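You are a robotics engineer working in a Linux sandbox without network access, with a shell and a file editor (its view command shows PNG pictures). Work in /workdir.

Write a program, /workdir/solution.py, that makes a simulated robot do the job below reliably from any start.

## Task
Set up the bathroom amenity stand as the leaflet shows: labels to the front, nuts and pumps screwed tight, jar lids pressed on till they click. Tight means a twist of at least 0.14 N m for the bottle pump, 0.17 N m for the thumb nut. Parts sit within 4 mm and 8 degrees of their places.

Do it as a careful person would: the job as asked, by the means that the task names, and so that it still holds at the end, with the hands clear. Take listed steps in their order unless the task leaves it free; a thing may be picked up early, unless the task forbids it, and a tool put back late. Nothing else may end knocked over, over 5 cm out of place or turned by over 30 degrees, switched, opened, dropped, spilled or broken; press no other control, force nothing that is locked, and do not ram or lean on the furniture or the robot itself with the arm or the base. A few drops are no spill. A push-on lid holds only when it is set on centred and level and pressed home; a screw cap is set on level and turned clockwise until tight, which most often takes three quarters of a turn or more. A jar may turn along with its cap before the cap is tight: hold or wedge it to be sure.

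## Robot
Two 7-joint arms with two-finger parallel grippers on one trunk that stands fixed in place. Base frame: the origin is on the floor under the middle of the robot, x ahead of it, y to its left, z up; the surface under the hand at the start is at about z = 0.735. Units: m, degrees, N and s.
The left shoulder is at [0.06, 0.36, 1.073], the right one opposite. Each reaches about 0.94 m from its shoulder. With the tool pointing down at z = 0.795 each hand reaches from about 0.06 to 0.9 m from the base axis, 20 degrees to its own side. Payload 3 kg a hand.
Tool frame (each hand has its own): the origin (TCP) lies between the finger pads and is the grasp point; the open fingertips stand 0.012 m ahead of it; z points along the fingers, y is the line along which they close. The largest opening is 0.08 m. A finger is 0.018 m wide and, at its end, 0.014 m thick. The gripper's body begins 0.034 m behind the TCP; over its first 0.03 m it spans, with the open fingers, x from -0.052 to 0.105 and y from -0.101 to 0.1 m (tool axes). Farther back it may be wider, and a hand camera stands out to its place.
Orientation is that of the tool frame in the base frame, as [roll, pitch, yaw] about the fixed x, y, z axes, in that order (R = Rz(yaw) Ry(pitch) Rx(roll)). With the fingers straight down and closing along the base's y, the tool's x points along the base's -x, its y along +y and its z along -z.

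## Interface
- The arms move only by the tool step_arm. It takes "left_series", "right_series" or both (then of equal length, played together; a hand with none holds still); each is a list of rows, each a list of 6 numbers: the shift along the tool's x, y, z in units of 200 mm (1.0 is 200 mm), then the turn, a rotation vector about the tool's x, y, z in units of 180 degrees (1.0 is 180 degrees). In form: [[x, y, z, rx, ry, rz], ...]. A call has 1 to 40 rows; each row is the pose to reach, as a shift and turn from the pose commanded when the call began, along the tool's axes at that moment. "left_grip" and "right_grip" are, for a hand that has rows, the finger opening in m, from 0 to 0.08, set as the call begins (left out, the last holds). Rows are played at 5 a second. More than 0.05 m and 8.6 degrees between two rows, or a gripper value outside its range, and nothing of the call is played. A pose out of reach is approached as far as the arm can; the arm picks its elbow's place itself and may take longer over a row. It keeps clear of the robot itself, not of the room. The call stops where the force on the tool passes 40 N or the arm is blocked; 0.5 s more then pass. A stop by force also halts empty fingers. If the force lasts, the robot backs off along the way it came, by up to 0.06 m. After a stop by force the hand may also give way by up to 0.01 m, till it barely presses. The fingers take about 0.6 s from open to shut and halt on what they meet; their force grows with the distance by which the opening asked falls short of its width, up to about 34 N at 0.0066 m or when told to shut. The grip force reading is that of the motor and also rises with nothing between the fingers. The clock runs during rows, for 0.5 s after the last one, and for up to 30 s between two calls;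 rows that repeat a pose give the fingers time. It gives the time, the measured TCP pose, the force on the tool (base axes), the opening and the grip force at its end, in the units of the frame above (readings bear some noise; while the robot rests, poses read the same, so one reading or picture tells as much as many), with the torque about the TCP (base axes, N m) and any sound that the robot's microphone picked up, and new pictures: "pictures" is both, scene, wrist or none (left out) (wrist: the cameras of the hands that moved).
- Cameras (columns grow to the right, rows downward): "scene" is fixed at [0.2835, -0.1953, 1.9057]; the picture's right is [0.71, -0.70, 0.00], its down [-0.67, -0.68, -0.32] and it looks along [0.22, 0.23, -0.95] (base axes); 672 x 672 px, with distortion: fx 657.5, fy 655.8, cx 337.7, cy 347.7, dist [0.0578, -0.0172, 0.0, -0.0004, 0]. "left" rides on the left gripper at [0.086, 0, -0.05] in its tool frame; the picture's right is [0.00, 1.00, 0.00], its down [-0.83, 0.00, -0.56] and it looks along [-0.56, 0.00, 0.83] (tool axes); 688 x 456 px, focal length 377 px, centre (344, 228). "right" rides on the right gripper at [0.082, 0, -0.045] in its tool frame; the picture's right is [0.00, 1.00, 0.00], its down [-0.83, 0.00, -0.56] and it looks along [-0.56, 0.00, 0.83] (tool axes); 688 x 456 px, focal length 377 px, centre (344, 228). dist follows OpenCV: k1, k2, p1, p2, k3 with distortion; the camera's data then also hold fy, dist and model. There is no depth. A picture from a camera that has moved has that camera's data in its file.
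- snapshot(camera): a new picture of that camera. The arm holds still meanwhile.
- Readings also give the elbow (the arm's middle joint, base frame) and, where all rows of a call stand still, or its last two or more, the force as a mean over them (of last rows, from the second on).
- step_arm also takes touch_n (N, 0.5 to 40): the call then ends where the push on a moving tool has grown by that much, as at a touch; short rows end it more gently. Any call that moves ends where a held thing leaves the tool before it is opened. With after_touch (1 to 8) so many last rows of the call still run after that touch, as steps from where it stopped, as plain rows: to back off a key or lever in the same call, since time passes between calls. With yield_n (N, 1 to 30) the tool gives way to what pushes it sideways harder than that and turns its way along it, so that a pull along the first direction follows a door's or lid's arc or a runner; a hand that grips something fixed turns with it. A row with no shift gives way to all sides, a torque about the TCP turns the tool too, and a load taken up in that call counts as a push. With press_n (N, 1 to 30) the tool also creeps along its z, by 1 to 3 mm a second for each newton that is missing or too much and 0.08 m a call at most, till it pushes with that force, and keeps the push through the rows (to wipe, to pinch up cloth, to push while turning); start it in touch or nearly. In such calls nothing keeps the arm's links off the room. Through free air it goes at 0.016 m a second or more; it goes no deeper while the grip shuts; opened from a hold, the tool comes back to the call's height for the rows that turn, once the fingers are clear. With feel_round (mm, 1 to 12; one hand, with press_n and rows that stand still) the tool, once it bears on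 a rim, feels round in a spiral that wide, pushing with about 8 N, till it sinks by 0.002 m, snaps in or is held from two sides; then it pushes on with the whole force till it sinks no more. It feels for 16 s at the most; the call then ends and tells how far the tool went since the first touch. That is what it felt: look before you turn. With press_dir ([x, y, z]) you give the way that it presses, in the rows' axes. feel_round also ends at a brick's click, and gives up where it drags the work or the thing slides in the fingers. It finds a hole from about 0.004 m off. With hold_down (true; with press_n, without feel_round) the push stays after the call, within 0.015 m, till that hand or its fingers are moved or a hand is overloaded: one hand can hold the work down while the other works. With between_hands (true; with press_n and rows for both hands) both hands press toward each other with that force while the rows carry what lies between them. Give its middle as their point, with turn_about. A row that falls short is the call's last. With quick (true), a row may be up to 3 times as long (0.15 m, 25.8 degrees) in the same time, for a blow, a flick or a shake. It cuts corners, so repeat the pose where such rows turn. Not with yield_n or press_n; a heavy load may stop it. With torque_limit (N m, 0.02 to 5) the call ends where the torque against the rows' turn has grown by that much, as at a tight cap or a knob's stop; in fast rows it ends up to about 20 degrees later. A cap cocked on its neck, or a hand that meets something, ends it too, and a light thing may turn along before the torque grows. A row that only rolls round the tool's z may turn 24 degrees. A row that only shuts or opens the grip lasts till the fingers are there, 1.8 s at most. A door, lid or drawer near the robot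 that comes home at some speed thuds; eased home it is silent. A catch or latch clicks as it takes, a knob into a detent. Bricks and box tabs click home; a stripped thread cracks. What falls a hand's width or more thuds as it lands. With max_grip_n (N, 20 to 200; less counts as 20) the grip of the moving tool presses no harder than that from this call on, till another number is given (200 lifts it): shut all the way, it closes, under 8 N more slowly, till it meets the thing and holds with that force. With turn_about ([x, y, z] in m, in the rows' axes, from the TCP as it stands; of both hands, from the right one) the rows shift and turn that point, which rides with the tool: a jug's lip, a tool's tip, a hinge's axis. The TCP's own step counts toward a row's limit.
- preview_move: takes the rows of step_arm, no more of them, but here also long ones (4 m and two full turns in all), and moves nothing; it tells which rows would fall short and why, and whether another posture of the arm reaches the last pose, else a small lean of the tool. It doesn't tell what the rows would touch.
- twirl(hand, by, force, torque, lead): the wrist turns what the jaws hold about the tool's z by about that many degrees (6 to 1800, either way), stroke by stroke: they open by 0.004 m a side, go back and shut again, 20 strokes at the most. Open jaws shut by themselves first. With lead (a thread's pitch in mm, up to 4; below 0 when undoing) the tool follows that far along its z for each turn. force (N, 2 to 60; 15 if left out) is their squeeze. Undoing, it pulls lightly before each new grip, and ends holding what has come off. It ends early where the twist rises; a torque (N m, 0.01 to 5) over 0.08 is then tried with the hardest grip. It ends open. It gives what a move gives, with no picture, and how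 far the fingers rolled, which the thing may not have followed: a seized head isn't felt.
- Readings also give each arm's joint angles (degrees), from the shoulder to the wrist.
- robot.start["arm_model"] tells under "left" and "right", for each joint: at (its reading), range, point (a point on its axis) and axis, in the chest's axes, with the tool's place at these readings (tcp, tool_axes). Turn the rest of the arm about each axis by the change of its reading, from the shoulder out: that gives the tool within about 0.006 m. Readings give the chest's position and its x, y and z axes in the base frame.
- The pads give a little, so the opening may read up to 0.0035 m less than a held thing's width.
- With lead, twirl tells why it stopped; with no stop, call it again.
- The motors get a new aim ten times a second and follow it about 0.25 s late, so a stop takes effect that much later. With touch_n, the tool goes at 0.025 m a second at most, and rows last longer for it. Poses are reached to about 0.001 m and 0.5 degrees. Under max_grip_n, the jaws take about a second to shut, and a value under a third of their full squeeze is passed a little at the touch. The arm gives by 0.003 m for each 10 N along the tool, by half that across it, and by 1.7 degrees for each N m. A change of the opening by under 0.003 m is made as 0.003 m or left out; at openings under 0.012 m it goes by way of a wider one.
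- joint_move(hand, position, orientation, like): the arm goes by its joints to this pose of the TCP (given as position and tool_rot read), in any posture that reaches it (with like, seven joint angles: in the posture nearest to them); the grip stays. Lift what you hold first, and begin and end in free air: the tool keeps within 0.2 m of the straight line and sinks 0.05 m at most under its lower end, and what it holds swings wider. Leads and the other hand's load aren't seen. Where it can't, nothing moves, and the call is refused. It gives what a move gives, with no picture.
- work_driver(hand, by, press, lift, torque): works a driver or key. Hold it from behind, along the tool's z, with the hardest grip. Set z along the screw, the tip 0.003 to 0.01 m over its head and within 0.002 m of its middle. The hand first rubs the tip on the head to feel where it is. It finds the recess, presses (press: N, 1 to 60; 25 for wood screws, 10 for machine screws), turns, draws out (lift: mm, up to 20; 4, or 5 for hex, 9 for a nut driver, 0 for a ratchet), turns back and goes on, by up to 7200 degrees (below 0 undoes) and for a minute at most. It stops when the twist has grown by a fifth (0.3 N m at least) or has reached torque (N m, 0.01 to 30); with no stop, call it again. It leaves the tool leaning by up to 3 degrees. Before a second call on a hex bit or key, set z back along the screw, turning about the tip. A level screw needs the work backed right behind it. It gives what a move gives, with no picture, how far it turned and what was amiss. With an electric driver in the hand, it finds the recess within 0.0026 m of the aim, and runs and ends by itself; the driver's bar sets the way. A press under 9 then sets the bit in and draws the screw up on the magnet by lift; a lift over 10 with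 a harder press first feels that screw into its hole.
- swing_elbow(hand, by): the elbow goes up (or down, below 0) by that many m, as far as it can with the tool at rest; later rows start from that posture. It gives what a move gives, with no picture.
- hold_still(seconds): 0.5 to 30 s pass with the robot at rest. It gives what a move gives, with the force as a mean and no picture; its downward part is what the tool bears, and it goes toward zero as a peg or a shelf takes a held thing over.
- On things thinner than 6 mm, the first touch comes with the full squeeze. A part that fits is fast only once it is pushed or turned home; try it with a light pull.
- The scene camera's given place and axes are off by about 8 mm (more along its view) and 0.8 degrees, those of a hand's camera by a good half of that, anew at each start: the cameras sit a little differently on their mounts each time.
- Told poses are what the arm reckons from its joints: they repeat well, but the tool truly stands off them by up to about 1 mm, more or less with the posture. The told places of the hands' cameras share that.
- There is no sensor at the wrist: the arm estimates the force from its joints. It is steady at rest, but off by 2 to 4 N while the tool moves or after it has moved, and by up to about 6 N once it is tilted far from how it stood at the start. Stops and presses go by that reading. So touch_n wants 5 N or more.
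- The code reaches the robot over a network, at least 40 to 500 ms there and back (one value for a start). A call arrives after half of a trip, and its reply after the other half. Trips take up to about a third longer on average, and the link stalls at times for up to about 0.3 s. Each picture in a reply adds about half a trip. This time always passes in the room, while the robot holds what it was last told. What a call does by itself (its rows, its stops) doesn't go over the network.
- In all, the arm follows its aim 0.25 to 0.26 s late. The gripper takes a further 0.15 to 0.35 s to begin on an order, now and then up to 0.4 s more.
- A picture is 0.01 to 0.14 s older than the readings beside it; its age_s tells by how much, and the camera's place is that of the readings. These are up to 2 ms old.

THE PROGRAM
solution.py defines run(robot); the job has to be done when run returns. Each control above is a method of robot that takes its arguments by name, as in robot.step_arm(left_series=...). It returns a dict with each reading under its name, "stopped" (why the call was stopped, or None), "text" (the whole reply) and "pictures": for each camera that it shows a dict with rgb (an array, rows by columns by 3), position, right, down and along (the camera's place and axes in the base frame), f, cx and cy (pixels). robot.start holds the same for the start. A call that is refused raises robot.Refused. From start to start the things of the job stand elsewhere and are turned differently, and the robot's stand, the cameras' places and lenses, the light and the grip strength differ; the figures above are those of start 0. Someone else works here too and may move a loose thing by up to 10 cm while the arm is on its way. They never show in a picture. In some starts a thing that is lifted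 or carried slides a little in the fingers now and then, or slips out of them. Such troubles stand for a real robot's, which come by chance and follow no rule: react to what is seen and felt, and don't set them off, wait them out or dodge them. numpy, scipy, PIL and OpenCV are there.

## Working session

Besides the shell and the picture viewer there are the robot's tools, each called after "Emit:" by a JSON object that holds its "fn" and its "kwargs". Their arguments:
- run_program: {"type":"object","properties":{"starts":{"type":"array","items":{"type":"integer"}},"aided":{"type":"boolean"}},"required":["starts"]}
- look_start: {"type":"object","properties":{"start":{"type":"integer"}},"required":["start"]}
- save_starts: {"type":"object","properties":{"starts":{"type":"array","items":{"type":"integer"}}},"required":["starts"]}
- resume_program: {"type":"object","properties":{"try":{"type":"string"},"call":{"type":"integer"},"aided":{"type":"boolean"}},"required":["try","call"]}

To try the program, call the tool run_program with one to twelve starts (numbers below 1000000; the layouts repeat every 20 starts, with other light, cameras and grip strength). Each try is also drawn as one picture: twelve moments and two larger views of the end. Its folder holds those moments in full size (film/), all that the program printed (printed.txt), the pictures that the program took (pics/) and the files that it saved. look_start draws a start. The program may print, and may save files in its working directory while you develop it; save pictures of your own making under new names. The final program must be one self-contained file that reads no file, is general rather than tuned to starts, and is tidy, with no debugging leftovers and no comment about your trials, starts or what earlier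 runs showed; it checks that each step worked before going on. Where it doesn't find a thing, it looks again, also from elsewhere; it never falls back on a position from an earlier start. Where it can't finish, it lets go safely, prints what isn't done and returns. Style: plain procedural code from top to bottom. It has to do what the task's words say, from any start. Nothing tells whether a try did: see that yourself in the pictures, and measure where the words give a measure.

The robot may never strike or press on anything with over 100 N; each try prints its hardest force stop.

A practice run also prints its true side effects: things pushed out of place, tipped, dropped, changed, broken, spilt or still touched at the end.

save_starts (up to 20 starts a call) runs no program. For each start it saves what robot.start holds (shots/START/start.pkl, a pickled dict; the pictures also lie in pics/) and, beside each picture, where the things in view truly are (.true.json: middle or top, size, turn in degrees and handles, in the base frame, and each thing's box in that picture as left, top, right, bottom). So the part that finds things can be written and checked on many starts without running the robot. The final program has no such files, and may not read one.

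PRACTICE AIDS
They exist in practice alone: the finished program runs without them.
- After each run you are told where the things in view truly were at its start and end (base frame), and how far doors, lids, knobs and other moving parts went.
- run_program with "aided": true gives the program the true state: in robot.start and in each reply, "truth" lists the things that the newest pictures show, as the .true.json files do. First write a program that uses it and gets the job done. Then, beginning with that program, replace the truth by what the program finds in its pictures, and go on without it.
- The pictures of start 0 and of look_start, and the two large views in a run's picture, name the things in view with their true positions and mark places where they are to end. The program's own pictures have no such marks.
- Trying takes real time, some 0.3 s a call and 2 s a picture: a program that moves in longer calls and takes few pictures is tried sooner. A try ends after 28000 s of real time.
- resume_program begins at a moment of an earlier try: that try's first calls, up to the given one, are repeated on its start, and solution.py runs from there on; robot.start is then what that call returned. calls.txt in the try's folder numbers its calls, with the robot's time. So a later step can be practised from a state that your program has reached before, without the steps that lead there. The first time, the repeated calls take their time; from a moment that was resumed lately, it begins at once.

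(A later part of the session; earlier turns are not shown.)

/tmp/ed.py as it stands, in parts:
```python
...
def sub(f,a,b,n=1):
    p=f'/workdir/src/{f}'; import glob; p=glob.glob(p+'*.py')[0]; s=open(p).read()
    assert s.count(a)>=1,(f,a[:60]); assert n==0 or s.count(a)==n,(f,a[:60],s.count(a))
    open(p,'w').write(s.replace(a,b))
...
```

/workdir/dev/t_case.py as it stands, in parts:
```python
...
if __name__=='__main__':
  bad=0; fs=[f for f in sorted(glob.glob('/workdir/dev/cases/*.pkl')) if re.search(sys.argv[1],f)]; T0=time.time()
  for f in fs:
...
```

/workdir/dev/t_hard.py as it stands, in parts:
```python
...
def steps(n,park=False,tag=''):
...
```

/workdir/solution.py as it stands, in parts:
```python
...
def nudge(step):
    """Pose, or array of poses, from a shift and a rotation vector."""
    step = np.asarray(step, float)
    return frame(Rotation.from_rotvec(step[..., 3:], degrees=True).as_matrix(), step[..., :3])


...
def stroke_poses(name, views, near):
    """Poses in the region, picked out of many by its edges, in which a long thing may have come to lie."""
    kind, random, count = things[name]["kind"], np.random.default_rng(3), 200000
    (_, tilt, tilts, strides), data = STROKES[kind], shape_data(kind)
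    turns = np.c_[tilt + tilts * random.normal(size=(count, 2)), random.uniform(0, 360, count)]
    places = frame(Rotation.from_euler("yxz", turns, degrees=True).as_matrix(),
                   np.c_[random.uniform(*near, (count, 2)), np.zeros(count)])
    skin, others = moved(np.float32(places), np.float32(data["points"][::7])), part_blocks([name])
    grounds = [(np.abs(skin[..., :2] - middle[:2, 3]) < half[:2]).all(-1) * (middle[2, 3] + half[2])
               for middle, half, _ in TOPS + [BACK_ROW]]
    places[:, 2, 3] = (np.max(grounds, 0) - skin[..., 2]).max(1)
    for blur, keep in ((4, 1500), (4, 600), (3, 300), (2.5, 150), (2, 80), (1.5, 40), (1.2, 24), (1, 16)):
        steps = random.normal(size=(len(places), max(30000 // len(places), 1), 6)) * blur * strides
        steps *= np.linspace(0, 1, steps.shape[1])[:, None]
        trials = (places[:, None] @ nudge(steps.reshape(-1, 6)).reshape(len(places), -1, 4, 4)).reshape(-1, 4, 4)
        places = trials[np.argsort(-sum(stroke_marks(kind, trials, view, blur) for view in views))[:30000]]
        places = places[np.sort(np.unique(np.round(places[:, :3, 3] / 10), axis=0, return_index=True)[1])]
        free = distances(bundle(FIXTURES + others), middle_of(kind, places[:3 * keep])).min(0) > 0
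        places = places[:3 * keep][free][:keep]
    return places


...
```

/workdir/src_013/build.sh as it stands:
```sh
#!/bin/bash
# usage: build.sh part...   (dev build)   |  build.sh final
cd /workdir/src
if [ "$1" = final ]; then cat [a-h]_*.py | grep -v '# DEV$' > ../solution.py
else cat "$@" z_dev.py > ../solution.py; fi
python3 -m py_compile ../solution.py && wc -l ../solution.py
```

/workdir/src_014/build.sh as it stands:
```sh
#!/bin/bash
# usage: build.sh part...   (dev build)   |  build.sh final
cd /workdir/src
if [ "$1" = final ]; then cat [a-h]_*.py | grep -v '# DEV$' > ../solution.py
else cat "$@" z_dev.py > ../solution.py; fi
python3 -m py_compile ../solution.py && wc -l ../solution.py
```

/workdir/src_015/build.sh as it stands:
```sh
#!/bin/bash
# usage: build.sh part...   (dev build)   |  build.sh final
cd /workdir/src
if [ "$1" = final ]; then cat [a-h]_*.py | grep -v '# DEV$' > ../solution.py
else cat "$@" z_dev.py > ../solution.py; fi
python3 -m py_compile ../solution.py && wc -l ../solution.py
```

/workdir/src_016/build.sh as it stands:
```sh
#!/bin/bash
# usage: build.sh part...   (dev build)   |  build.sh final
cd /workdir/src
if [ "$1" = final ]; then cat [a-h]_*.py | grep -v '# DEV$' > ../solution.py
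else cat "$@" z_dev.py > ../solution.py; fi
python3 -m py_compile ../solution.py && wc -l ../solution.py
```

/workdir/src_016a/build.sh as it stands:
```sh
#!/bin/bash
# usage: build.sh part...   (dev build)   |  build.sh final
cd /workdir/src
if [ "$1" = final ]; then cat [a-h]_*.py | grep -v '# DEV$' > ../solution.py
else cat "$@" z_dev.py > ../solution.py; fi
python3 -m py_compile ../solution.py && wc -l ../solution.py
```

```bash
cd /workdir/src; sed -n 200,296p b_arm.py; sed -n 125,278p c_camera.py | grep -v "# DEV"
```

```text
    """Steps from start to goal that turn the way the last joint allows, or None."""
    for laps in (0, 1, -1):
        path = between(start, goal, laps=laps)
        arm = posture(hand, np.array([start] + path))
        if np.abs(np.diff(arm["roll"])).max() < 90 and arm["span"][1:].max() < 716 \
                and arm["span"][1:].min() > 240 and arm["twist"][1:].max() < 80:
            return path
    return None


def load_points(hand, width):
    """Like hand_points, with the thing in the hand added."""
    points, needs = hand_points(width)
    if arms[hand]["holds"]:
        name, grip = arms[hand]["holds"], arms[hand]["grip"]
        load = moved(inv(grip), shell(KINDS[things[name]["kind"]]["blocks"], 7))
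        points, needs = np.vstack([points, load]), np.r_[needs, np.full(len(load), 1.0)]
    return points, needs


def route(hand, goal, width):
    """The way to the goal in two parts: up as far as is needed and across, then down. Or None.

    The hand may draw back toward a haven to turn there. Where room is short at the outset, it may
    stay so, but may not get any shorter.
    """
    start, blocks = tool_pose(hand), obstacles(hand, [arms[hand]["holds"]])
    body = load_points(hand, width)
    least = np.minimum(gaps(hand, start, body, blocks) - 0.01, 0)
    base = max(min(start[2, 3], 170), goal[2, 3])
    if not arms[hand]["holds"] and norm((goal - start)[:2, 3]) > 40:
        base = max(base, 150)
    levels = [base + rise for rise in (0, 25, 50, 80, 120, 170)] + [z for z in (240, 160) if z < base]
    havens = moved(inv(arms[hand]["stand"]), rest_point(hand)[None])[0], np.array([-100.0, 0.0, 0.0])
    best, best_merit = None, -np.inf
    for haven, level in itertools.product((None,) + havens, levels):
        price = 0.03 * abs(level - base) + 3 * (haven is not None)
        if best_merit > 17.3 - price:
            continue
        corners = first, last = [shifted(end, UP * max(level - end[2, 3], 0)) for end in (start, goal)]
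        if haven is not None:
            pivot = first[:3, 3] + 150 * unit((haven - start[:3, 3]) * [1, 1, 0])
            corners = [first, frame(first[:3, :3], pivot), frame(last[:3, :3], pivot), last]
        legs = [swing(hand, a, b) for a, b in zip(corners, corners[1:])]
        if None in legs:
            continue
        room = np.min([gaps(hand, place, body, blocks) for place in sum(legs, [first])], 0)
        if (room > least).all() and min(room.min(), 18) - price > best_merit:
            up = between(start, first, 35) + [first] if first[2, 3] > start[2, 3] + 1 else []
            best = sum((leg + leg[-1:] for leg in legs), up)[:-1], between(last, goal, 35) + [goal]
            best_merit = min(room.min(), 18) - price
    return best


def travel(hand, goal, width=None, picture=False):
    """Brings the tool to the goal through free air, after the other hand has made way."""
    if not arms[other(hand)]["resting"]:
        rest(other(hand))
    arms[hand]["resting"] = False
    go(hand, goal, width, picture)


def go(hand, goal, width=None, picture=False):
    way = route(hand, goal, max(opening(hand), width or 0))
    if way is None:
        raise RuntimeError(f"no free way for the {hand} hand")
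    stopped = follow(hand, way[0], width)
    if not stopped:
        square_elbow(hand)
        stopped = follow(hand, way[1], picture=picture)
    miss = as_step(inv(goal) @ tool_pose(hand))
    if stopped or norm(miss[:3]) > 6 or norm(miss[3:]) > 4:
        raise RuntimeError(f"the {hand} hand didn't arrive: {stopped}")


def rest(hand):
    go(hand, inv(arms[hand]["stand"]) @ pose(*rest_point(hand)) @ DOWN)
    arms[hand]["resting"] = True


def wake(robot):
    """Takes the first readings and draws both hands back to where they wait."""
    link.update(robot=robot, reply=robot.start, heard="", rooms={}, aim=None, trouble="it doesn't stay there",
                mishaps=(RuntimeError, ValueError, IndexError, robot.Refused))
    chest = 1000 * np.array(robot.start["chest position"])
    for hand in ROLL_RANGE:
        arms[hand] = dict(shoulder=chest + 1000 * np.array(robot.start["arm_model"][hand]["point"][0]),
                          stand=np.eye(4), mount=np.eye(4), holds=None, grip=None, resting=True,
                          gain=np.ones(3, np.float32), failed=[])
    for hand in ROLL_RANGE:
        start, goal = tool_pose(hand), pose(*rest_point(hand)) @ DOWN
        back = frame(start[:3, :3], [goal[0, 3], start[1, 3], goal[2, 3]])
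        follow(hand, between(start, back) + between(back, goal), 80)
        square_elbow(hand)


                       for x, y, a, b, _ in POCKETS]).reshape(-1, 3)
    origins = np.mgrid[400:850:4.0, -350:350:4.0, 735:736].reshape(3, -1).T
    best = (-np.inf, None)
    for yaw in range(-20, 21, 2):
        spots = pixels(view, moved(inv(view["told"]), origins[:, None] + moved(pose(yaw=yaw), probes)))
        light = sample(grey, spots).reshape(len(origins), -1, 5)
        contrast = np.clip(light[..., :1] - light[..., 1:], -0.6, 0.6).mean((1, 2))
        contrast *= in_picture(view, spots).mean(1)
        if contrast.max() > best[0]:
            best = (contrast.max(), pose(*origins[contrast.argmax()], yaw))
    return best[1] if best[0] > 0.3 else None


def stand_edges(view, reach):
    """Edges of the slab and its empty pockets: their points, and where and how they run in the view."""
    camera = camera_pose(view)
    eye, found = camera[:3, 3], []
    density = int(np.clip((240 / (eye[2] - SLAB)) ** 2, 1, 6))
    feet = [thing["pose"][:3, 3] for name, thing in things.items()
            if thing["pose"] is not None and name != view["load"][0]]
    empty = [pocket for pocket in POCKETS if all(norm(foot - [*pocket[:2], FLOOR]) > 25 for foot in feet)]
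    for x, y, a, b, corner in empty + [SLAB_OUTLINE]:
        if corner:
            rim = ring(SLAB, a, count=32)
            outward = unit(rim * [1, 1, 0])
        else:
            steps = np.linspace(-0.85, 0.85, density * (8 if a < 50 else 20))
            sides = [(sign, t) for sign in (1, -1) for t in steps]
            square = np.array(sides + [side[::-1] for side in sides])
            rim = np.c_[square * [a, b], np.full(len(square), SLAB)]
            outward = np.c_[np.trunc(square), np.zeros(len(square))]
        rim = rim + [x, y, 0]
        far = dot(eye - rim, outward) < 0
        if a < 50:
            rim[far, 2] = FLOOR
            opposite = np.where(far, SLAB, FLOOR)
            crossing = rim + (eye - rim) * ((opposite - rim[:, 2]) / (eye[2] - rim[:, 2]))[:, None]
            usable = distances(bundle([block(x - a, x + a, y - b, y + b, 0, 60, corner)]), crossing)[0] < -0.3
        else:
            usable = far
        found.append(np.c_[rim, outward, np.full(len(rim), -1 if a < 50 else 1)][usable])
    found = np.vstack(found)
    points, outward, sign = found[:, :3], found[:, 3:6], found[:, 6:]
    spots, ahead, beyond = (pixels(view, moved(inv(camera), points + 0.1 * way))
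                            for way in (0, np.cross(UP, outward), outward))
    normals = unit(ahead - spots)[:, ::-1] * [1, -1]
    normals *= np.sign(dot(beyond - spots, normals))[:, None]
    offsets, colours = profiles(view["rgb"], spots, normals, reach)
    offset, height = peaks(offsets, slopes(colours).mean(2) * sign)
    good = (height > 4) & in_picture(view, spots) & ~hidden(points, eye, above_tops(screens(view)))
    return points[good], (spots + offset[:, None] * normals)[good], normals[good]


def calibrate(hand, views, reaches):
    """Fits the stand's pose and the camera's seat on this hand; tells the typical miss in pixels."""
    arm = arms[hand]
    for reach in reaches:
        edges, stand = [stand_edges(view, reach) for view in views], arm["stand"]

        def misses(change):
            place, mount = stand @ nudge(change[:6]), nudge(change[6:])
            return np.concatenate([
                dot(pixels(view, moved(inv(view["told"] @ mount) @ place, points)) - spots, normals)
                for view, (points, spots, normals) in zip(views, edges)])

        def doubts(change):
            level = (stand @ nudge(change[:6]))[:2, 2]
            return np.r_[change[6:] / [5, 5, 8, 0.4, 0.4, 0.4], 400 * level, 30 * change[2]]

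        best = np.r_[np.zeros(6), as_step(arm["mount"])]
        for scale in (reach, reach / 3, reach / 5):
            weight = 1 / np.hypot(misses(best), scale)
            best = least_squares(lambda change: np.r_[weight * misses(change), doubts(change)], best,
                                 method="lm").x
        arm["stand"], arm["mount"] = stand @ nudge(best[:6]), nudge(best[6:])
    return np.median(np.abs(misses(best)))


def balance_white(hand, views):
    """Sets the gains under which the pockets' floors have their known shade."""
    floors, shades = np.array([(x, y, (FLOOR + SLAB) / 2) for x, y, *_ in POCKETS]), []
    for view in views:
        camera = camera_pose(view)
        spots = pixels(view, moved(inv(camera), floors))
        shown = in_picture(view, spots) & ~hidden(floors, camera[:3, 3], above_tops(screens(view)))
        shades.append(sample(view["rgb"], spots)[shown])
    shades = np.vstack(shades)
    lit = shades[shades.sum(1) > np.median(shades.sum(1))]
    arms[hand]["gain"] = (np.array([176, 175, 161]) / np.median(lit, 0)).astype(np.float32)


def find_stand():
    """Finds the stand from above."""
    for hand, x, y in (("left", 450, 50), ("right", 450, -50), ("left", 380, 150), ("right", 380, -150)):
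        home, goal = tool_pose(hand), pose(x, y, 1110) @ DOWN
        follow(hand, between(home, goal) + [goal] * 2, picture=True)
        stand = spot_stand(take_view(hand))
        if stand is not None:
            arms[hand].update(stand=stand, resting=False)
            arms[other(hand)]["stand"] = stand
            return hand
        follow(hand, between(goal, home))
    raise RuntimeError("the stand isn't to be seen")


def measure_stand(hand):
    """Calibrates this hand's camera on the stand's pockets, seen from all sides; gives the views."""
    side, views = 1 if hand == "left" else -1, []
    for x, y in ((0, 110), (0, 10), (-20, 120), (20, 60), (0, -30)):
        views.append(look(hand, np.array([x, y * side, SLAB]), 260, views))
    if calibrate(hand, views, (20, 16, 12, 8, 5, 3, 2, 2)) > 0.4:
        raise RuntimeError("the stand's pockets can't be measured")
    balance_white(hand, views)
    return views


def feel_height(hand, views):
    """Touches the bare middle of the stand and corrects the calibration by what is felt."""
    above = pose(0, 90 if hand == "left" else -10, SLAB + 32) @ DOWN
    travel(hand, shifted(above, 70 * UP), 0)
    follow(hand, between(tool_pose(hand), above, 20) + [above] * 2)
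    if follow(hand, between(above, shifted(above, -36 * UP), 1.3), touch_n=6):
        rise = tool_pose(hand)[2, 3] - SLAB - 14
        if abs(rise) > 0.7:
            arms[hand]["stand"] = shifted(arms[hand]["stand"], rise * UP)
            calibrate(hand, views, (12, 6, 3, 2))
    follow(hand, between(tool_pose(hand), shifted(above, 70 * UP), 20))


def find_leaflet(views):
    """Shrinks the room that is kept free for the leaflet to where its light margin shows."""
    edge = [(y, 0, 0, -1) for y in range(-200, 201, 40)] \
        + [(213 * side, z, side, 0) for side in (1, -1) for z in (15, 30, 45, 60)]
    probes = np.array([(0, y + step * right, z + step * up) for y, z, right, up in edge for step in (-4, 6)])
    origins = np.mgrid[200:330:4.0, -200:200:5.0, 0:1].reshape(3, -1).T
    best = (0.3, None)
    for yaw in range(-14, 15, 2):
        total, count = 0.0, 6.0
        for view in views:
            points = origins[:, None] + moved(pose(yaw=yaw, pitch=30), probes)
            spots = pixels(view, moved(inv(camera_pose(view)), points))
            light, shown = np.log(sample(view["rgb"][..., 0], spots) + 10), in_picture(view, spots)[:, ::2]
            total += dot(np.clip(light[:, ::2] - light[:, 1::2], -0.6, 0.6), shown)
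            count += shown.sum(1)
        if (total / count).max() > best[0]:
            best = ((total / count).max(), pose(*origins[(total / count).argmax()], yaw, 30))
    if best[1] is not None:
        WALLS[3] = block(-4, 150, -220, 220, -100, 310, place=best[1])
```

```bash
cd /workdir/dev; export OMP_NUM_THREADS=1; cat > /tmp/e10.py <<'EOF'
import sys; sys.path.insert(0,'/workdir/dev')
from ed import *
sub('d','''        trials = (places[:, None] @ nudge(steps.reshape(-1, 6)).reshape(len(places), -1, 4, 4)).reshape(-1, 4, 4)
''','''        trials = np.repeat(places, steps.shape[1], 0) @ nudge(steps.reshape(-1, 6))
''')
sub('b','IndexError, robot.Refused','IndexError, cv2.error, robot.Refused')
EOF
python3 /tmp/e10.py; (for w in 2 13; do python3 t_flow.py $w 2>&1 | tail -1; done > /tmp/c1.txt & (python3 t_flow.py 6 2>&1 | tail -1;  python3 t_flow.py 16 2>&1 | tail -1; python3 t_case.py '171_083' v) > /tmp/c2.txt; wait); cat /tmp/c1.txt /tmp/c2.txt; cp -r ../src ../src_017; cd ../src; ./build.sh final; cp ../solution.py ../final_017.py
```

```text
2 [685. -20.] cpu 48 sim 1629: locking bar right relay 9.4; body lotion bottle left relay 16.9; body lotion bottle right final 5.9; right thumb nut left relay 1.0; The stand is set up.
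13 [686.  29.] cpu 41 sim 1612: locking bar left relay 7.8; shampoo bottle left relay 7.0; shampoo bottle right final 5.7; The stand is set up.
6 [ 635. -120.] cpu 51 sim 1711: locking bar right relay 1.1; shower gel bottle left relay 8.6; shower gel bottle left relay 7.4; right thumb nut left relay 1.0; soap dish left relay 1.6; The stand is set up.
16 [687. -20.] cpu 52 sim 1656: locking bar right relay 9.9; shampoo bottle left relay 8.7; shampoo bottle left relay 7.2; right thumb nut left relay 1.0; The stand is set up.
   015_171_083_bar old 0.38 new 0.95 True [-93. 140.  22.] tilt 47 err 1 truetilt 48 11.6s
0 bad of 1 12s
2197 ../solution.py
```

Emit:
{"fn": "run_program", "kwargs": {"starts": [200,201,202,203,204,205,206,207,208,209]}}

```text
start 200: the program ran to its end; ended at 1791 s after 796 calls; force stops 0; side effects: none; picture: runs/017_start200/film.png
truly, at the start (base frame, m): tooth mug middle [0.724, -0.26, 0.783], turned 33.0 degrees; tooth mug middle [0.731, -0.362, 0.783], turned -169.0 degrees; cotton bud jar middle [0.622, -0.275, 0.77], turned -90.0 degrees; cotton pad jar middle [0.622, -0.353, 0.77], turned -90.0 degrees; soap dish middle [0.429, 0.22, 0.752], turned 155.0 degrees; small sign middle [0.62, -0.425, 0.781], turned 0.0 degrees; shampoo bottle middle [0.771, 0.441, 0.79], turned 147.0 degrees; shower gel bottle middle [0.592, 0.34, 0.795], turned -126.0 degrees; body lotion bottle middle [0.578, 0.245, 0.795], turned -76.0 degrees; locking bar middle [0.74, -0.02, 0.76], turned -90.0 degrees; soap bar middle [0.52, -0.466, 0.753], turned -8.0 degrees; bottle pump middle [0.725, 0.365, 0.807], turned -90.0 degrees; bottle pump middle [0.725, 0.303, 0.807], turned -90.0 degrees; bottle pump middle [0.725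, 0.241, 0.807], turned -90.0 degrees; thumb nut middle [0.53, 0.38, 0.752], turned -90.0 degrees; thumb nut middle [0.53, 0.325, 0.752], turned -90.0 degrees
truly, at the end (base frame, m): tooth mug middle [0.544, 0.129, 0.791], turned 88.0 degrees; tooth mug middle [0.542, 0.059, 0.791], turned 166.0 degrees; cotton bud jar middle [0.542, -0.007, 0.778], turned -99.0 degrees; cotton pad jar middle [0.542, -0.07, 0.778], turned -86.0 degrees; soap dish middle [0.542, -0.152, 0.764], turned 90.0 degrees; small sign middle [0.633, -0.158, 0.789], turned 90.0 degrees; shampoo bottle middle [0.632, 0.087, 0.803], turned -88.0 degrees; shower gel bottle middle [0.632, 0.022, 0.803], turned -88.0 degrees; body lotion bottle middle [0.632, -0.043, 0.803], turned -88.0 degrees; locking bar middle [0.633, 0.022, 0.837], turned -90.0 degrees; soap bar middle [0.545, -0.151, 0.773], turned -90.0 degrees; bottle pump middle [0.627, 0.087, 0.824], turned -87.0 degrees; bottle pump middle [0.627, 0.022, 0.824], turned -92.0 degrees; bottle pump middle [0.627, -0.043, 0.824], turned -92.0 degrees; thumb nut middle [0.633, 0.137, 0.849], turned -119.0 degrees; thumb nut middle [0.632, -0.093, 0.849], turned -129.0 degrees
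The stand is set up.

start 201: the program ran to its end; ended at 1895 s after 836 calls; force stops 0; side effects: none; picture: runs/017_start201/film.png
truly, at the start (base frame, m): tooth mug middle [0.804, -0.436, 0.783], turned -109.0 degrees; tooth mug middle [0.847, -0.526, 0.783], turned 139.0 degrees; cotton bud jar middle [0.722, -0.425, 0.77], turned -90.0 degrees; cotton pad jar middle [0.722, -0.503, 0.77], turned -90.0 degrees; soap dish middle [0.577, 0.09, 0.756], turned -106.0 degrees; small sign middle [0.72, -0.575, 0.781], turned 0.0 degrees; shampoo bottle middle [0.733, 0.25, 0.795], turned 140.0 degrees; shower gel bottle middle [0.732, 0.146, 0.795], turned -90.0 degrees; body lotion bottle middle [0.732, 0.072, 0.795], turned -90.0 degrees; locking bar middle [0.84, -0.17, 0.76], turned -90.0 degrees; soap bar middle [0.605, -0.569, 0.757], turned -12.0 degrees; bottle pump middle [0.825, 0.215, 0.807], turned -90.0 degrees; bottle pump middle [0.825, 0.153, 0.807], turned -90.0 degrees; bottle pump middle [0.825, 0.091, 0.807], turned -90.0 degrees; thumb nut middle [0.637, 0.248, 0.752], turned 50.0 degrees; thumb nut middle [0.63, 0.175, 0.752], turned -90.0 degrees
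truly, at the end (base frame, m): tooth mug middle [0.641, -0.023, 0.791], turned 152.0 degrees; tooth mug middle [0.64, -0.092, 0.791], turned 173.0 degrees; cotton bud jar middle [0.641, -0.16, 0.778], turned 145.0 degrees; cotton pad jar middle [0.641, -0.222, 0.778], turned -39.0 degrees; soap dish middle [0.641, -0.304, 0.764], turned -91.0 degrees; small sign middle [0.732, -0.31, 0.789], turned 90.0 degrees; shampoo bottle middle [0.732, -0.065, 0.803], turned -88.0 degrees; shower gel bottle middle [0.732, -0.129, 0.803], turned -90.0 degrees; body lotion bottle middle [0.731, -0.195, 0.803], turned -89.0 degrees; locking bar middle [0.732, -0.129, 0.837], turned -90.0 degrees; soap bar middle [0.641, -0.302, 0.773], turned -89.0 degrees; bottle pump middle [0.727, -0.065, 0.824], turned -88.0 degrees; bottle pump middle [0.727, -0.129, 0.824], turned -96.0 degrees; bottle pump middle [0.726, -0.195, 0.824], turned -95.0 degrees; thumb nut middle [0.732, -0.015, 0.849], turned 5.0 degrees; thumb nut middle [0.731, -0.245, 0.849], turned 122.0 degrees
Trouble with the pink jar's lid: it can't be lifted
The stand is set up.

start 202: the program ran to its end; ended at 2146 s after 947 calls; force stops 0; side effects: none; picture: runs/017_start202/film.png
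truly, at the start (base frame, m): tooth mug middle [0.818, -0.282, 0.783], turned -90.0 degrees; tooth mug middle [0.871, -0.362, 0.783], turned 84.0 degrees; cotton bud jar middle [0.722, -0.275, 0.77], turned -90.0 degrees; cotton pad jar middle [0.722, -0.353, 0.77], turned -90.0 degrees; soap dish middle [0.556, -0.042, 0.754], turned 88.0 degrees; small sign middle [0.72, -0.425, 0.781], turned 0.0 degrees; shampoo bottle middle [0.705, 0.381, 0.795], turned -180.0 degrees; shower gel bottle middle [0.74, 0.245, 0.795], turned -18.0 degrees; body lotion bottle middle [0.854, 0.461, 0.757], turned 91.0 degrees; locking bar middle [0.84, -0.02, 0.76], turned -90.0 degrees; soap bar middle [0.591, -0.446, 0.757], turned 13.0 degrees; bottle pump middle [0.825, 0.365, 0.807], turned -90.0 degrees; bottle pump middle [0.825, 0.303, 0.807], turned -90.0 degrees; bottle pump middle [0.825, 0.241, 0.807], turned -90.0 degrees; thumb nut middle [0.63, 0.38, 0.752], turned -90.0 degrees; thumb nut middle [0.63, 0.325, 0.752], turned -90.0 degrees
truly, at the end (base frame, m): tooth mug middle [0.642, 0.129, 0.791], turned 109.0 degrees; tooth mug middle [0.642, 0.058, 0.791], turned 53.0 degrees; cotton bud jar middle [0.643, -0.008, 0.778], turned -142.0 degrees; cotton pad jar middle [0.642, -0.069, 0.778], turned -75.0 degrees; soap dish middle [0.642, -0.152, 0.764], turned 90.0 degrees; small sign middle [0.733, -0.157, 0.789], turned 90.0 degrees; shampoo bottle middle [0.732, 0.087, 0.803], turned -88.0 degrees; shower gel bottle middle [0.732, 0.022, 0.803], turned -88.0 degrees; body lotion bottle middle [0.732, -0.043, 0.803], turned -88.0 degrees; locking bar middle [0.733, 0.022, 0.837], turned -90.0 degrees; soap bar middle [0.642, -0.151, 0.773], turned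 90.0 degrees; bottle pump middle [0.727, 0.087, 0.824], turned -91.0 degrees; bottle pump middle [0.727, 0.022, 0.824], turned -91.0 degrees; bottle pump middle [0.727, -0.043, 0.824], turned -90.0 degrees; thumb nut middle [0.732, 0.137, 0.849], turned -91.0 degrees; thumb nut middle [0.732, -0.093, 0.849], turned -110.0 degrees
Trouble with the shampoo bottle: it can't be lifted
Trouble with the right thumb nut: it can't be lifted
Trouble with the right thumb nut: the left hand didn't arrive: stopped in row 12 (left hand): the held thing left the tool; the commanded pose is now the measured one
Trouble with the right thumb nut: it has been moved
Trouble with the right thumb nut: it can't be lifted
The stand is set up.

start 203: the program ran to its end; ended at 1786 s after 806 calls; force stops 0; side effects: none; picture: runs/017_start203/film.png
truly, at the start (base frame, m): tooth mug middle [0.855, -0.337, 0.783], turned 160.0 degrees; tooth mug middle [0.802, -0.441, 0.783], turned -128.0 degrees; cotton bud jar middle [0.722, -0.325, 0.77], turned -90.0 degrees; cotton pad jar middle [0.707, -0.417, 0.77], turned -118.0 degrees; soap dish middle [0.516, 0.149, 0.747], turned -114.0 degrees; small sign middle [0.72, -0.475, 0.781], turned 0.0 degrees; shampoo bottle middle [0.677, 0.315, 0.795], turned -87.0 degrees; shower gel bottle middle [0.747, 0.245, 0.795], turned 167.0 degrees; body lotion bottle middle [0.732, 0.172, 0.795], turned -90.0 degrees; locking bar middle [0.84, -0.07, 0.76], turned -90.0 degrees; soap bar middle [0.597, -0.506, 0.756], turned 83.0 degrees; bottle pump middle [0.825, 0.315, 0.807], turned -90.0 degrees; bottle pump middle [0.825, 0.253, 0.807], turned -90.0 degrees; bottle pump middle [0.825, 0.191, 0.807], turned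 -90.0 degrees; thumb nut middle [0.621, 0.319, 0.752], turned 115.0 degrees; thumb nut middle [0.63, 0.275, 0.752], turned -90.0 degrees
truly, at the end (base frame, m): tooth mug middle [0.641, 0.077, 0.791], turned 117.0 degrees; tooth mug middle [0.641, 0.008, 0.791], turned 79.0 degrees; cotton bud jar middle [0.642, -0.058, 0.778], turned -72.0 degrees; cotton pad jar middle [0.64, -0.121, 0.778], turned -7.0 degrees; soap dish middle [0.64, -0.203, 0.764], turned -90.0 degrees; small sign middle [0.731, -0.209, 0.789], turned 90.0 degrees; shampoo bottle middle [0.731, 0.036, 0.803], turned -88.0 degrees; shower gel bottle middle [0.731, -0.029, 0.803], turned -88.0 degrees; body lotion bottle middle [0.731, -0.094, 0.803], turned -88.0 degrees; locking bar middle [0.732, -0.029, 0.837], turned -90.0 degrees; soap bar middle [0.64, -0.202, 0.773], turned 91.0 degrees; bottle pump middle [0.726, 0.036, 0.824], turned -92.0 degrees; bottle pump middle [0.726, -0.029, 0.824], turned -90.0 degrees; bottle pump middle [0.726, -0.094, 0.824], turned -89.0 degrees; thumb nut middle [0.732, 0.086, 0.849], turned 72.0 degrees; thumb nut middle [0.731, -0.144, 0.849], turned 177.0 degrees
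Trouble with the right thumb nut: the fingers didn't find it
The stand is set up.

start 204: the program ran to its end; ended at 43 s after 21 calls; force stops 0; side effects: none; picture: runs/017_start204/film.png
truly, at the start (base frame, m): tooth mug middle [0.768, -0.29, 0.783], turned 106.0 degrees; tooth mug middle [0.712, -0.403, 0.783], turned -110.0 degrees; cotton bud jar middle [0.622, -0.275, 0.77], turned -90.0 degrees; cotton pad jar middle [0.629, -0.341, 0.77], turned 100.0 degrees; soap dish middle [0.53, 0.245, 0.756], turned -90.0 degrees; small sign middle [0.62, -0.425, 0.781], turned 0.0 degrees; shampoo bottle middle [0.655, 0.404, 0.795], turned 91.0 degrees; shower gel bottle middle [0.627, 0.323, 0.795], turned -64.0 degrees; body lotion bottle middle [0.599, 0.228, 0.795], turned 91.0 degrees; locking bar middle [0.74, -0.02, 0.76], turned -90.0 degrees; soap bar middle [0.521, -0.462, 0.755], turned 114.0 degrees; bottle pump middle [0.725, 0.365, 0.807], turned -90.0 degrees; bottle pump middle [0.725, 0.303, 0.807], turned -90.0 degrees; bottle pump middle [0.725, 0.241, 0.807], turned -90.0 degrees; thumb nut middle [0.541, 0.391, 0.752], turned -56.0 degrees; thumb nut middle [0.53, 0.325, 0.752], turned -90.0 degrees
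truly, at the end (base frame, m): tooth mug middle [0.768, -0.29, 0.783], turned 106.0 degrees; tooth mug middle [0.712, -0.403, 0.783], turned -110.0 degrees; cotton bud jar middle [0.622, -0.275, 0.77], turned -90.0 degrees; cotton pad jar middle [0.629, -0.341, 0.77], turned 100.0 degrees; soap dish middle [0.53, 0.245, 0.756], turned -90.0 degrees; small sign middle [0.62, -0.425, 0.781], turned 0.0 degrees; shampoo bottle middle [0.655, 0.404, 0.795], turned 91.0 degrees; shower gel bottle middle [0.627, 0.323, 0.795], turned -64.0 degrees; body lotion bottle middle [0.599, 0.228, 0.795], turned 91.0 degrees; locking bar middle [0.74, -0.02, 0.76], turned -90.0 degrees; soap bar middle [0.521, -0.462, 0.755], turned 114.0 degrees; bottle pump middle [0.725, 0.365, 0.807], turned -90.0 degrees; bottle pump middle [0.725, 0.303, 0.807], turned -90.0 degrees; bottle pump middle [0.725, 0.241, 0.807], turned -90.0 degrees; thumb nut middle [0.541, 0.391, 0.752], turned -56.0 degrees; thumb nut middle [0.53, 0.325, 0.752], turned -90.0 degrees
Stopped: the stand's pockets can't be measured
Not done: shampoo bottle, shower gel bottle, body lotion bottle, locking bar, left thumb nut, right thumb nut, shampoo pump, shower gel pump, body lotion pump, sign, blue jar, pink jar, blue jar's lid, pink jar's lid, right mug, left mug, soap dish, soap

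start 205: the program ran to its end; ended at 2320 s after 877 calls; force stops 0; side effects: none; picture: runs/017_start205/film.png
truly, at the start (base frame, m): tooth mug middle [0.736, -0.356, 0.783], turned -104.0 degrees; tooth mug middle [0.843, -0.438, 0.762], turned -73.0 degrees; cotton bud jar middle [0.622, -0.325, 0.77], turned -90.0 degrees; cotton pad jar middle [0.622, -0.403, 0.77], turned -90.0 degrees; soap dish middle [0.53, 0.195, 0.756], turned -90.0 degrees; small sign middle [0.62, -0.475, 0.781], turned 0.0 degrees; shampoo bottle middle [0.61, 0.44, 0.757], turned 0.0 degrees; shower gel bottle middle [0.613, 0.305, 0.795], turned 99.0 degrees; body lotion bottle middle [0.616, 0.238, 0.795], turned 9.0 degrees; locking bar middle [0.74, -0.07, 0.76], turned -90.0 degrees; soap bar middle [0.47, -0.491, 0.757], turned -118.0 degrees; bottle pump middle [0.725, 0.315, 0.807], turned -90.0 degrees; bottle pump middle [0.725, 0.253, 0.807], turned -90.0 degrees; bottle pump middle [0.725, 0.191, 0.807], turned -90.0 degrees; thumb nut middle [0.544, 0.327, 0.752], turned 8.0 degrees; thumb nut middle [0.53, 0.275, 0.752], turned -90.0 degrees
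truly, at the end (base frame, m): tooth mug middle [0.544, 0.008, 0.791], turned 18.0 degrees; cotton bud jar middle [0.543, -0.058, 0.778], turned -35.0 degrees; cotton pad jar middle [0.543, -0.121, 0.778], turned 161.0 degrees; soap dish middle [0.543, -0.202, 0.764], turned 90.0 degrees; small sign middle [0.633, -0.21, 0.789], turned 90.0 degrees; shampoo bottle middle [0.633, 0.036, 0.803], turned -88.0 degrees; shower gel bottle middle [0.633, -0.029, 0.803], turned -88.0 degrees; body lotion bottle middle [0.633, -0.094, 0.803], turned -88.0 degrees; locking bar middle [0.633, -0.028, 0.837], turned -90.0 degrees; soap bar middle [0.542, -0.205, 0.773], turned 89.0 degrees; bottle pump middle [0.628, 0.036, 0.824], turned -86.0 degrees; bottle pump middle [0.628, -0.029, 0.824], turned -90.0 degrees; bottle pump middle [0.628, -0.094, 0.824], turned -91.0 degrees; thumb nut middle [0.633, 0.086, 0.849], turned 4.0 degrees; thumb nut middle [0.633, -0.144, 0.849], turned 84.0 degrees; jar lid middle [0.543, -0.058, 0.807], turned 175.0 degrees
The stand is set up.

start 206: the program ran to its end; ended at 1926 s after 857 calls; force stops 0; side effects: none; picture: runs/017_start206/film.png
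truly, at the start (base frame, m): tooth mug middle [0.77, -0.569, 0.779], turned 176.0 degrees; tooth mug middle [0.747, -0.39, 0.783], turned 47.0 degrees; cotton bud jar middle [0.672, -0.375, 0.77], turned -90.0 degrees; cotton pad jar middle [0.672, -0.453, 0.77], turned -90.0 degrees; soap dish middle [0.58, 0.123, 0.756], turned 99.0 degrees; small sign middle [0.67, -0.525, 0.781], turned 0.0 degrees; shampoo bottle middle [0.71, 0.235, 0.795], turned 66.0 degrees; shower gel bottle middle [0.706, 0.361, 0.757], turned 0.0 degrees; body lotion bottle middle [0.648, 0.145, 0.795], turned 0.0 degrees; locking bar middle [0.79, -0.12, 0.76], turned -90.0 degrees; soap bar middle [0.593, -0.528, 0.757], turned -43.0 degrees; bottle pump middle [0.775, 0.265, 0.807], turned -90.0 degrees; bottle pump middle [0.775, 0.203, 0.807], turned -90.0 degrees; bottle pump middle [0.775, 0.141, 0.807], turned -90.0 degrees; thumb nut middle [0.58, 0.28, 0.752], turned -90.0 degrees; thumb nut middle [0.58, 0.225, 0.752], turned -90.0 degrees
truly, at the end (base frame, m): tooth mug middle [0.591, -0.044, 0.791], turned -140.0 degrees; tooth mug middle [0.592, 0.028, 0.791], turned -78.0 degrees; cotton bud jar middle [0.591, -0.11, 0.778], turned -32.0 degrees; cotton pad jar middle [0.591, -0.171, 0.778], turned -37.0 degrees; soap dish middle [0.591, -0.253, 0.764], turned 90.0 degrees; small sign middle [0.681, -0.259, 0.789], turned 90.0 degrees; shampoo bottle middle [0.682, -0.015, 0.803], turned -88.0 degrees; shower gel bottle middle [0.682, -0.08, 0.803], turned -88.0 degrees; body lotion bottle middle [0.681, -0.145, 0.803], turned -88.0 degrees; locking bar middle [0.682, -0.079, 0.837], turned -90.0 degrees; soap bar middle [0.591, -0.253, 0.773], turned -91.0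 degrees; bottle pump middle [0.677, -0.014, 0.824], turned -93.0 degrees; bottle pump middle [0.677, -0.079, 0.824], turned -91.0 degrees; bottle pump middle [0.676, -0.145, 0.824], turned -90.0 degrees; thumb nut middle [0.682, 0.035, 0.849], turned -78.0 degrees; thumb nut middle [0.681, -0.195, 0.849], turned 100.0 degrees
The stand is set up.

start 207: the program ran to its end; ended at 2312 s after 1022 calls; force stops 0; side effects: none; picture: runs/017_start207/film.png
truly, at the start (base frame, m): tooth mug middle [0.76, -0.377, 0.778], turned -13.0 degrees; tooth mug middle [0.807, -0.267, 0.783], turned -136.0 degrees; cotton bud jar middle [0.672, -0.175, 0.77], turned -90.0 degrees; cotton pad jar middle [0.672, -0.253, 0.77], turned -90.0 degrees; soap dish middle [0.503, 0.148, 0.753], turned -94.0 degrees; small sign middle [0.67, -0.325, 0.781], turned 0.0 degrees; shampoo bottle middle [0.672, 0.573, 0.757], turned 93.0 degrees; shower gel bottle middle [0.672, 0.424, 0.795], turned 96.0 degrees; body lotion bottle middle [0.616, 0.348, 0.795], turned -63.0 degrees; locking bar middle [0.79, 0.08, 0.76], turned -90.0 degrees; soap bar middle [0.543, -0.355, 0.756], turned -118.0 degrees; bottle pump middle [0.775, 0.465, 0.807], turned -90.0 degrees; bottle pump middle [0.775, 0.403, 0.807], turned -90.0 degrees; bottle pump middle [0.775, 0.341, 0.807], turned -90.0 degrees; thumb nut middle [0.58, 0.48, 0.752], turned -90.0 degrees; thumb nut middle [0.581, 0.409, 0.752], turned 73.0 degrees
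truly, at the end (base frame, m): tooth mug middle [0.592, 0.157, 0.791], turned 32.0 degrees; tooth mug middle [0.592, 0.228, 0.791], turned -76.0 degrees; cotton bud jar middle [0.591, 0.091, 0.778], turned -138.0 degrees; cotton pad jar middle [0.591, 0.029, 0.778], turned 168.0 degrees; soap dish middle [0.592, -0.052, 0.764], turned 90.0 degrees; small sign middle [0.682, -0.058, 0.789], turned 89.0 degrees; shampoo bottle middle [0.682, 0.186, 0.803], turned -88.0 degrees; shower gel bottle middle [0.682, 0.121, 0.803], turned -88.0 degrees; body lotion bottle middle [0.681, 0.056, 0.803], turned -88.0 degrees; locking bar middle [0.682, 0.12, 0.837], turned -90.0 degrees; soap bar middle [0.592, -0.051, 0.773], turned -89.0 degrees; bottle pump middle [0.677, 0.186, 0.824], turned -90.0 degrees; bottle pump middle [0.677, 0.121, 0.824], turned -91.0 degrees; bottle pump middle [0.676, 0.056, 0.824], turned -90.0 degrees; thumb nut middle [0.682, 0.236, 0.849], turned 66.0 degrees; thumb nut middle [0.681, 0.006, 0.849], turned 40.0 degrees
Trouble with the shampoo bottle: it can't be lifted
Trouble with the shower gel bottle: it can't be lifted
Trouble with the left thumb nut: it can't be lifted
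Trouble with the right thumb nut: it can't be lifted
Trouble with the sign: it doesn't go into its seat
Trouble with the sign: it doesn't go into its seat
The stand is set up.

start 208: the program ran to its end; ended at 1803 s after 827 calls; force stops 0; side effects: none; picture: runs/017_start208/film.png
truly, at the start (base frame, m): tooth mug middle [0.768, -0.382, 0.783], turned -90.0 degrees; tooth mug middle [0.761, -0.547, 0.783], turned 110.0 degrees; cotton bud jar middle [0.664, -0.368, 0.77], turned 106.0 degrees; cotton pad jar middle [0.68, -0.472, 0.77], turned 130.0 degrees; soap dish middle [0.48, 0.075, 0.752], turned -62.0 degrees; small sign middle [0.67, -0.525, 0.781], turned 0.0 degrees; shampoo bottle middle [0.651, 0.261, 0.795], turned -176.0 degrees; shower gel bottle middle [0.682, 0.196, 0.795], turned -90.0 degrees; body lotion bottle middle [0.768, 0.361, 0.757], turned -180.0 degrees; locking bar middle [0.79, -0.12, 0.76], turned -90.0 degrees; soap bar middle [0.496, -0.54, 0.754], turned -166.0 degrees; bottle pump middle [0.775, 0.265, 0.807], turned -90.0 degrees; bottle pump middle [0.775, 0.203, 0.807], turned -90.0 degrees; bottle pump middle [0.775, 0.141, 0.807], turned -90.0 degrees; thumb nut middle [0.58, 0.28, 0.752], turned -90.0 degrees; thumb nut middle [0.592, 0.211, 0.752], turned 59.0 degrees
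truly, at the end (base frame, m): tooth mug middle [0.59, 0.028, 0.791], turned -45.0 degrees; tooth mug middle [0.59, -0.042, 0.791], turned 95.0 degrees; cotton bud jar middle [0.589, -0.108, 0.778], turned 95.0 degrees; cotton pad jar middle [0.589, -0.17, 0.778], turned -179.0 degrees; soap dish middle [0.59, -0.252, 0.764], turned -90.0 degrees; small sign middle [0.68, -0.257, 0.789], turned 91.0 degrees; shampoo bottle middle [0.68, -0.013, 0.803], turned -88.0 degrees; shower gel bottle middle [0.68, -0.078, 0.803], turned -88.0 degrees; body lotion bottle middle [0.68, -0.143, 0.803], turned -88.0 degrees; locking bar middle [0.681, -0.078, 0.837], turned -90.0 degrees; soap bar middle [0.59, -0.252, 0.773], turned -91.0 degrees; bottle pump middle [0.675, -0.013, 0.824], turned -92.0 degrees; bottle pump middle [0.675, -0.078, 0.824], turned -91.0 degrees; bottle pump middle [0.675, -0.143, 0.824], turned -90.0 degrees; thumb nut middle [0.68, 0.037, 0.849], turned -95.0 degrees; thumb nut middle [0.68, -0.193, 0.849], turned 2.0 degrees
Trouble with the right thumb nut: it has been moved
The stand is set up.

start 209: the program ran to its end; ended at 1927 s after 765 calls; force stops 0; side effects: none; picture: runs/017_start209/film.png
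truly, at the start (base frame, m): tooth mug middle [0.763, -0.355, 0.783], turned 98.0 degrees; tooth mug middle [0.711, -0.504, 0.783], turned -86.0 degrees; cotton bud jar middle [0.614, -0.371, 0.77], turned 90.0 degrees; cotton pad jar middle [0.622, -0.453, 0.77], turned -90.0 degrees; soap dish middle [0.462, 0.135, 0.756], turned 82.0 degrees; small sign middle [0.62, -0.525, 0.781], turned 0.0 degrees; shampoo bottle middle [0.601, 0.303, 0.795], turned -133.0 degrees; shower gel bottle middle [0.632, 0.196, 0.795], turned -90.0 degrees; body lotion bottle middle [0.568, 0.165, 0.795], turned 76.0 degrees; locking bar middle [0.74, -0.12, 0.76], turned -90.0 degrees; soap bar middle [0.469, -0.524, 0.757], turned 150.0 degrees; bottle pump middle [0.725, 0.265, 0.807], turned -90.0 degrees; bottle pump middle [0.725, 0.203, 0.807], turned -90.0 degrees; bottle pump middle [0.725, 0.141, 0.807], turned -90.0 degrees; thumb nut middle [0.53, 0.28, 0.752], turned -90.0 degrees; thumb nut middle [0.53, 0.225, 0.752], turned -90.0 degrees
truly, at the end (base frame, m): tooth mug middle [0.542, 0.029, 0.791], turned -159.0 degrees; tooth mug middle [0.542, -0.041, 0.791], turned -102.0 degrees; cotton bud jar middle [0.542, -0.107, 0.778], turned 24.0 degrees; cotton pad jar middle [0.541, -0.17, 0.778], turned -57.0 degrees; soap dish middle [0.541, -0.252, 0.764], turned 90.0 degrees; small sign middle [0.632, -0.257, 0.789], turned 91.0 degrees; shampoo bottle middle [0.631, -0.013, 0.803], turned -90.0 degrees; shower gel bottle middle [0.631, -0.077, 0.803], turned -88.0 degrees; body lotion bottle middle [0.631, -0.142, 0.803], turned -88.0 degrees; locking bar middle [0.633, -0.077, 0.837], turned -90.0 degrees; soap bar middle [0.54, -0.252, 0.773], turned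 90.0 degrees; bottle pump middle [0.626, -0.012, 0.824], turned -94.0 degrees; bottle pump middle [0.626, -0.077, 0.824], turned -91.0 degrees; bottle pump middle [0.626, -0.142, 0.824], turned -90.0 degrees; thumb nut middle [0.632, 0.038, 0.849], turned -120.0 degrees; thumb nut middle [0.631, -0.192, 0.849], turned -135.0 degrees
The stand is set up.
```

```bash
cd /workdir; ls runs/017_start204 runs/017_start204/pics runs/017_start205/film; cat runs/017_start204/calls.txt | cut -c1-200
```

```text
runs/017_start204:
calls.txt
film
film.png
pics
printed.txt
solution.py

runs/017_start204/pics:
000_left.json
000_left.png
000_right.json
000_right.png
000_scene.json
000_scene.png
003_left.json
003_left.png
007_left.json
007_left.png
012_left.json
012_left.png
014_left.json
014_left.png
018_left.json
018_left.png
022_left.json
022_left.png

runs/017_start205/film:
00_0s.png
01_51s.png
02_100s.png
03_185s.png
04_353s.png
05_547s.png
06_796s.png
07_983s.png
08_1211s.png
09_1573s.png
10_1950s.png
11_2320s.png
1 2.0 s step_arm
2 4.0 s step_arm
3 6.4 s step_arm
4 9.4 s step_arm
5 10.7 s joint_move
6 11.7 s step_arm
7 15.6 s step_arm
8 16.8 s joint_move
9 17.8 s step_arm
10 20.1 s step_arm
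11 21.1 s step_arm
12 25.8 s step_arm
13 26.8 s joint_move
14 27.8 s step_arm
15 29.8 s step_arm
16 30.9 s joint_move
17 31.9 s step_arm
18 37.8 s step_arm
19 40.8 s step_arm
20 41.9 s joint_move
21 42.9 s step_arm
```

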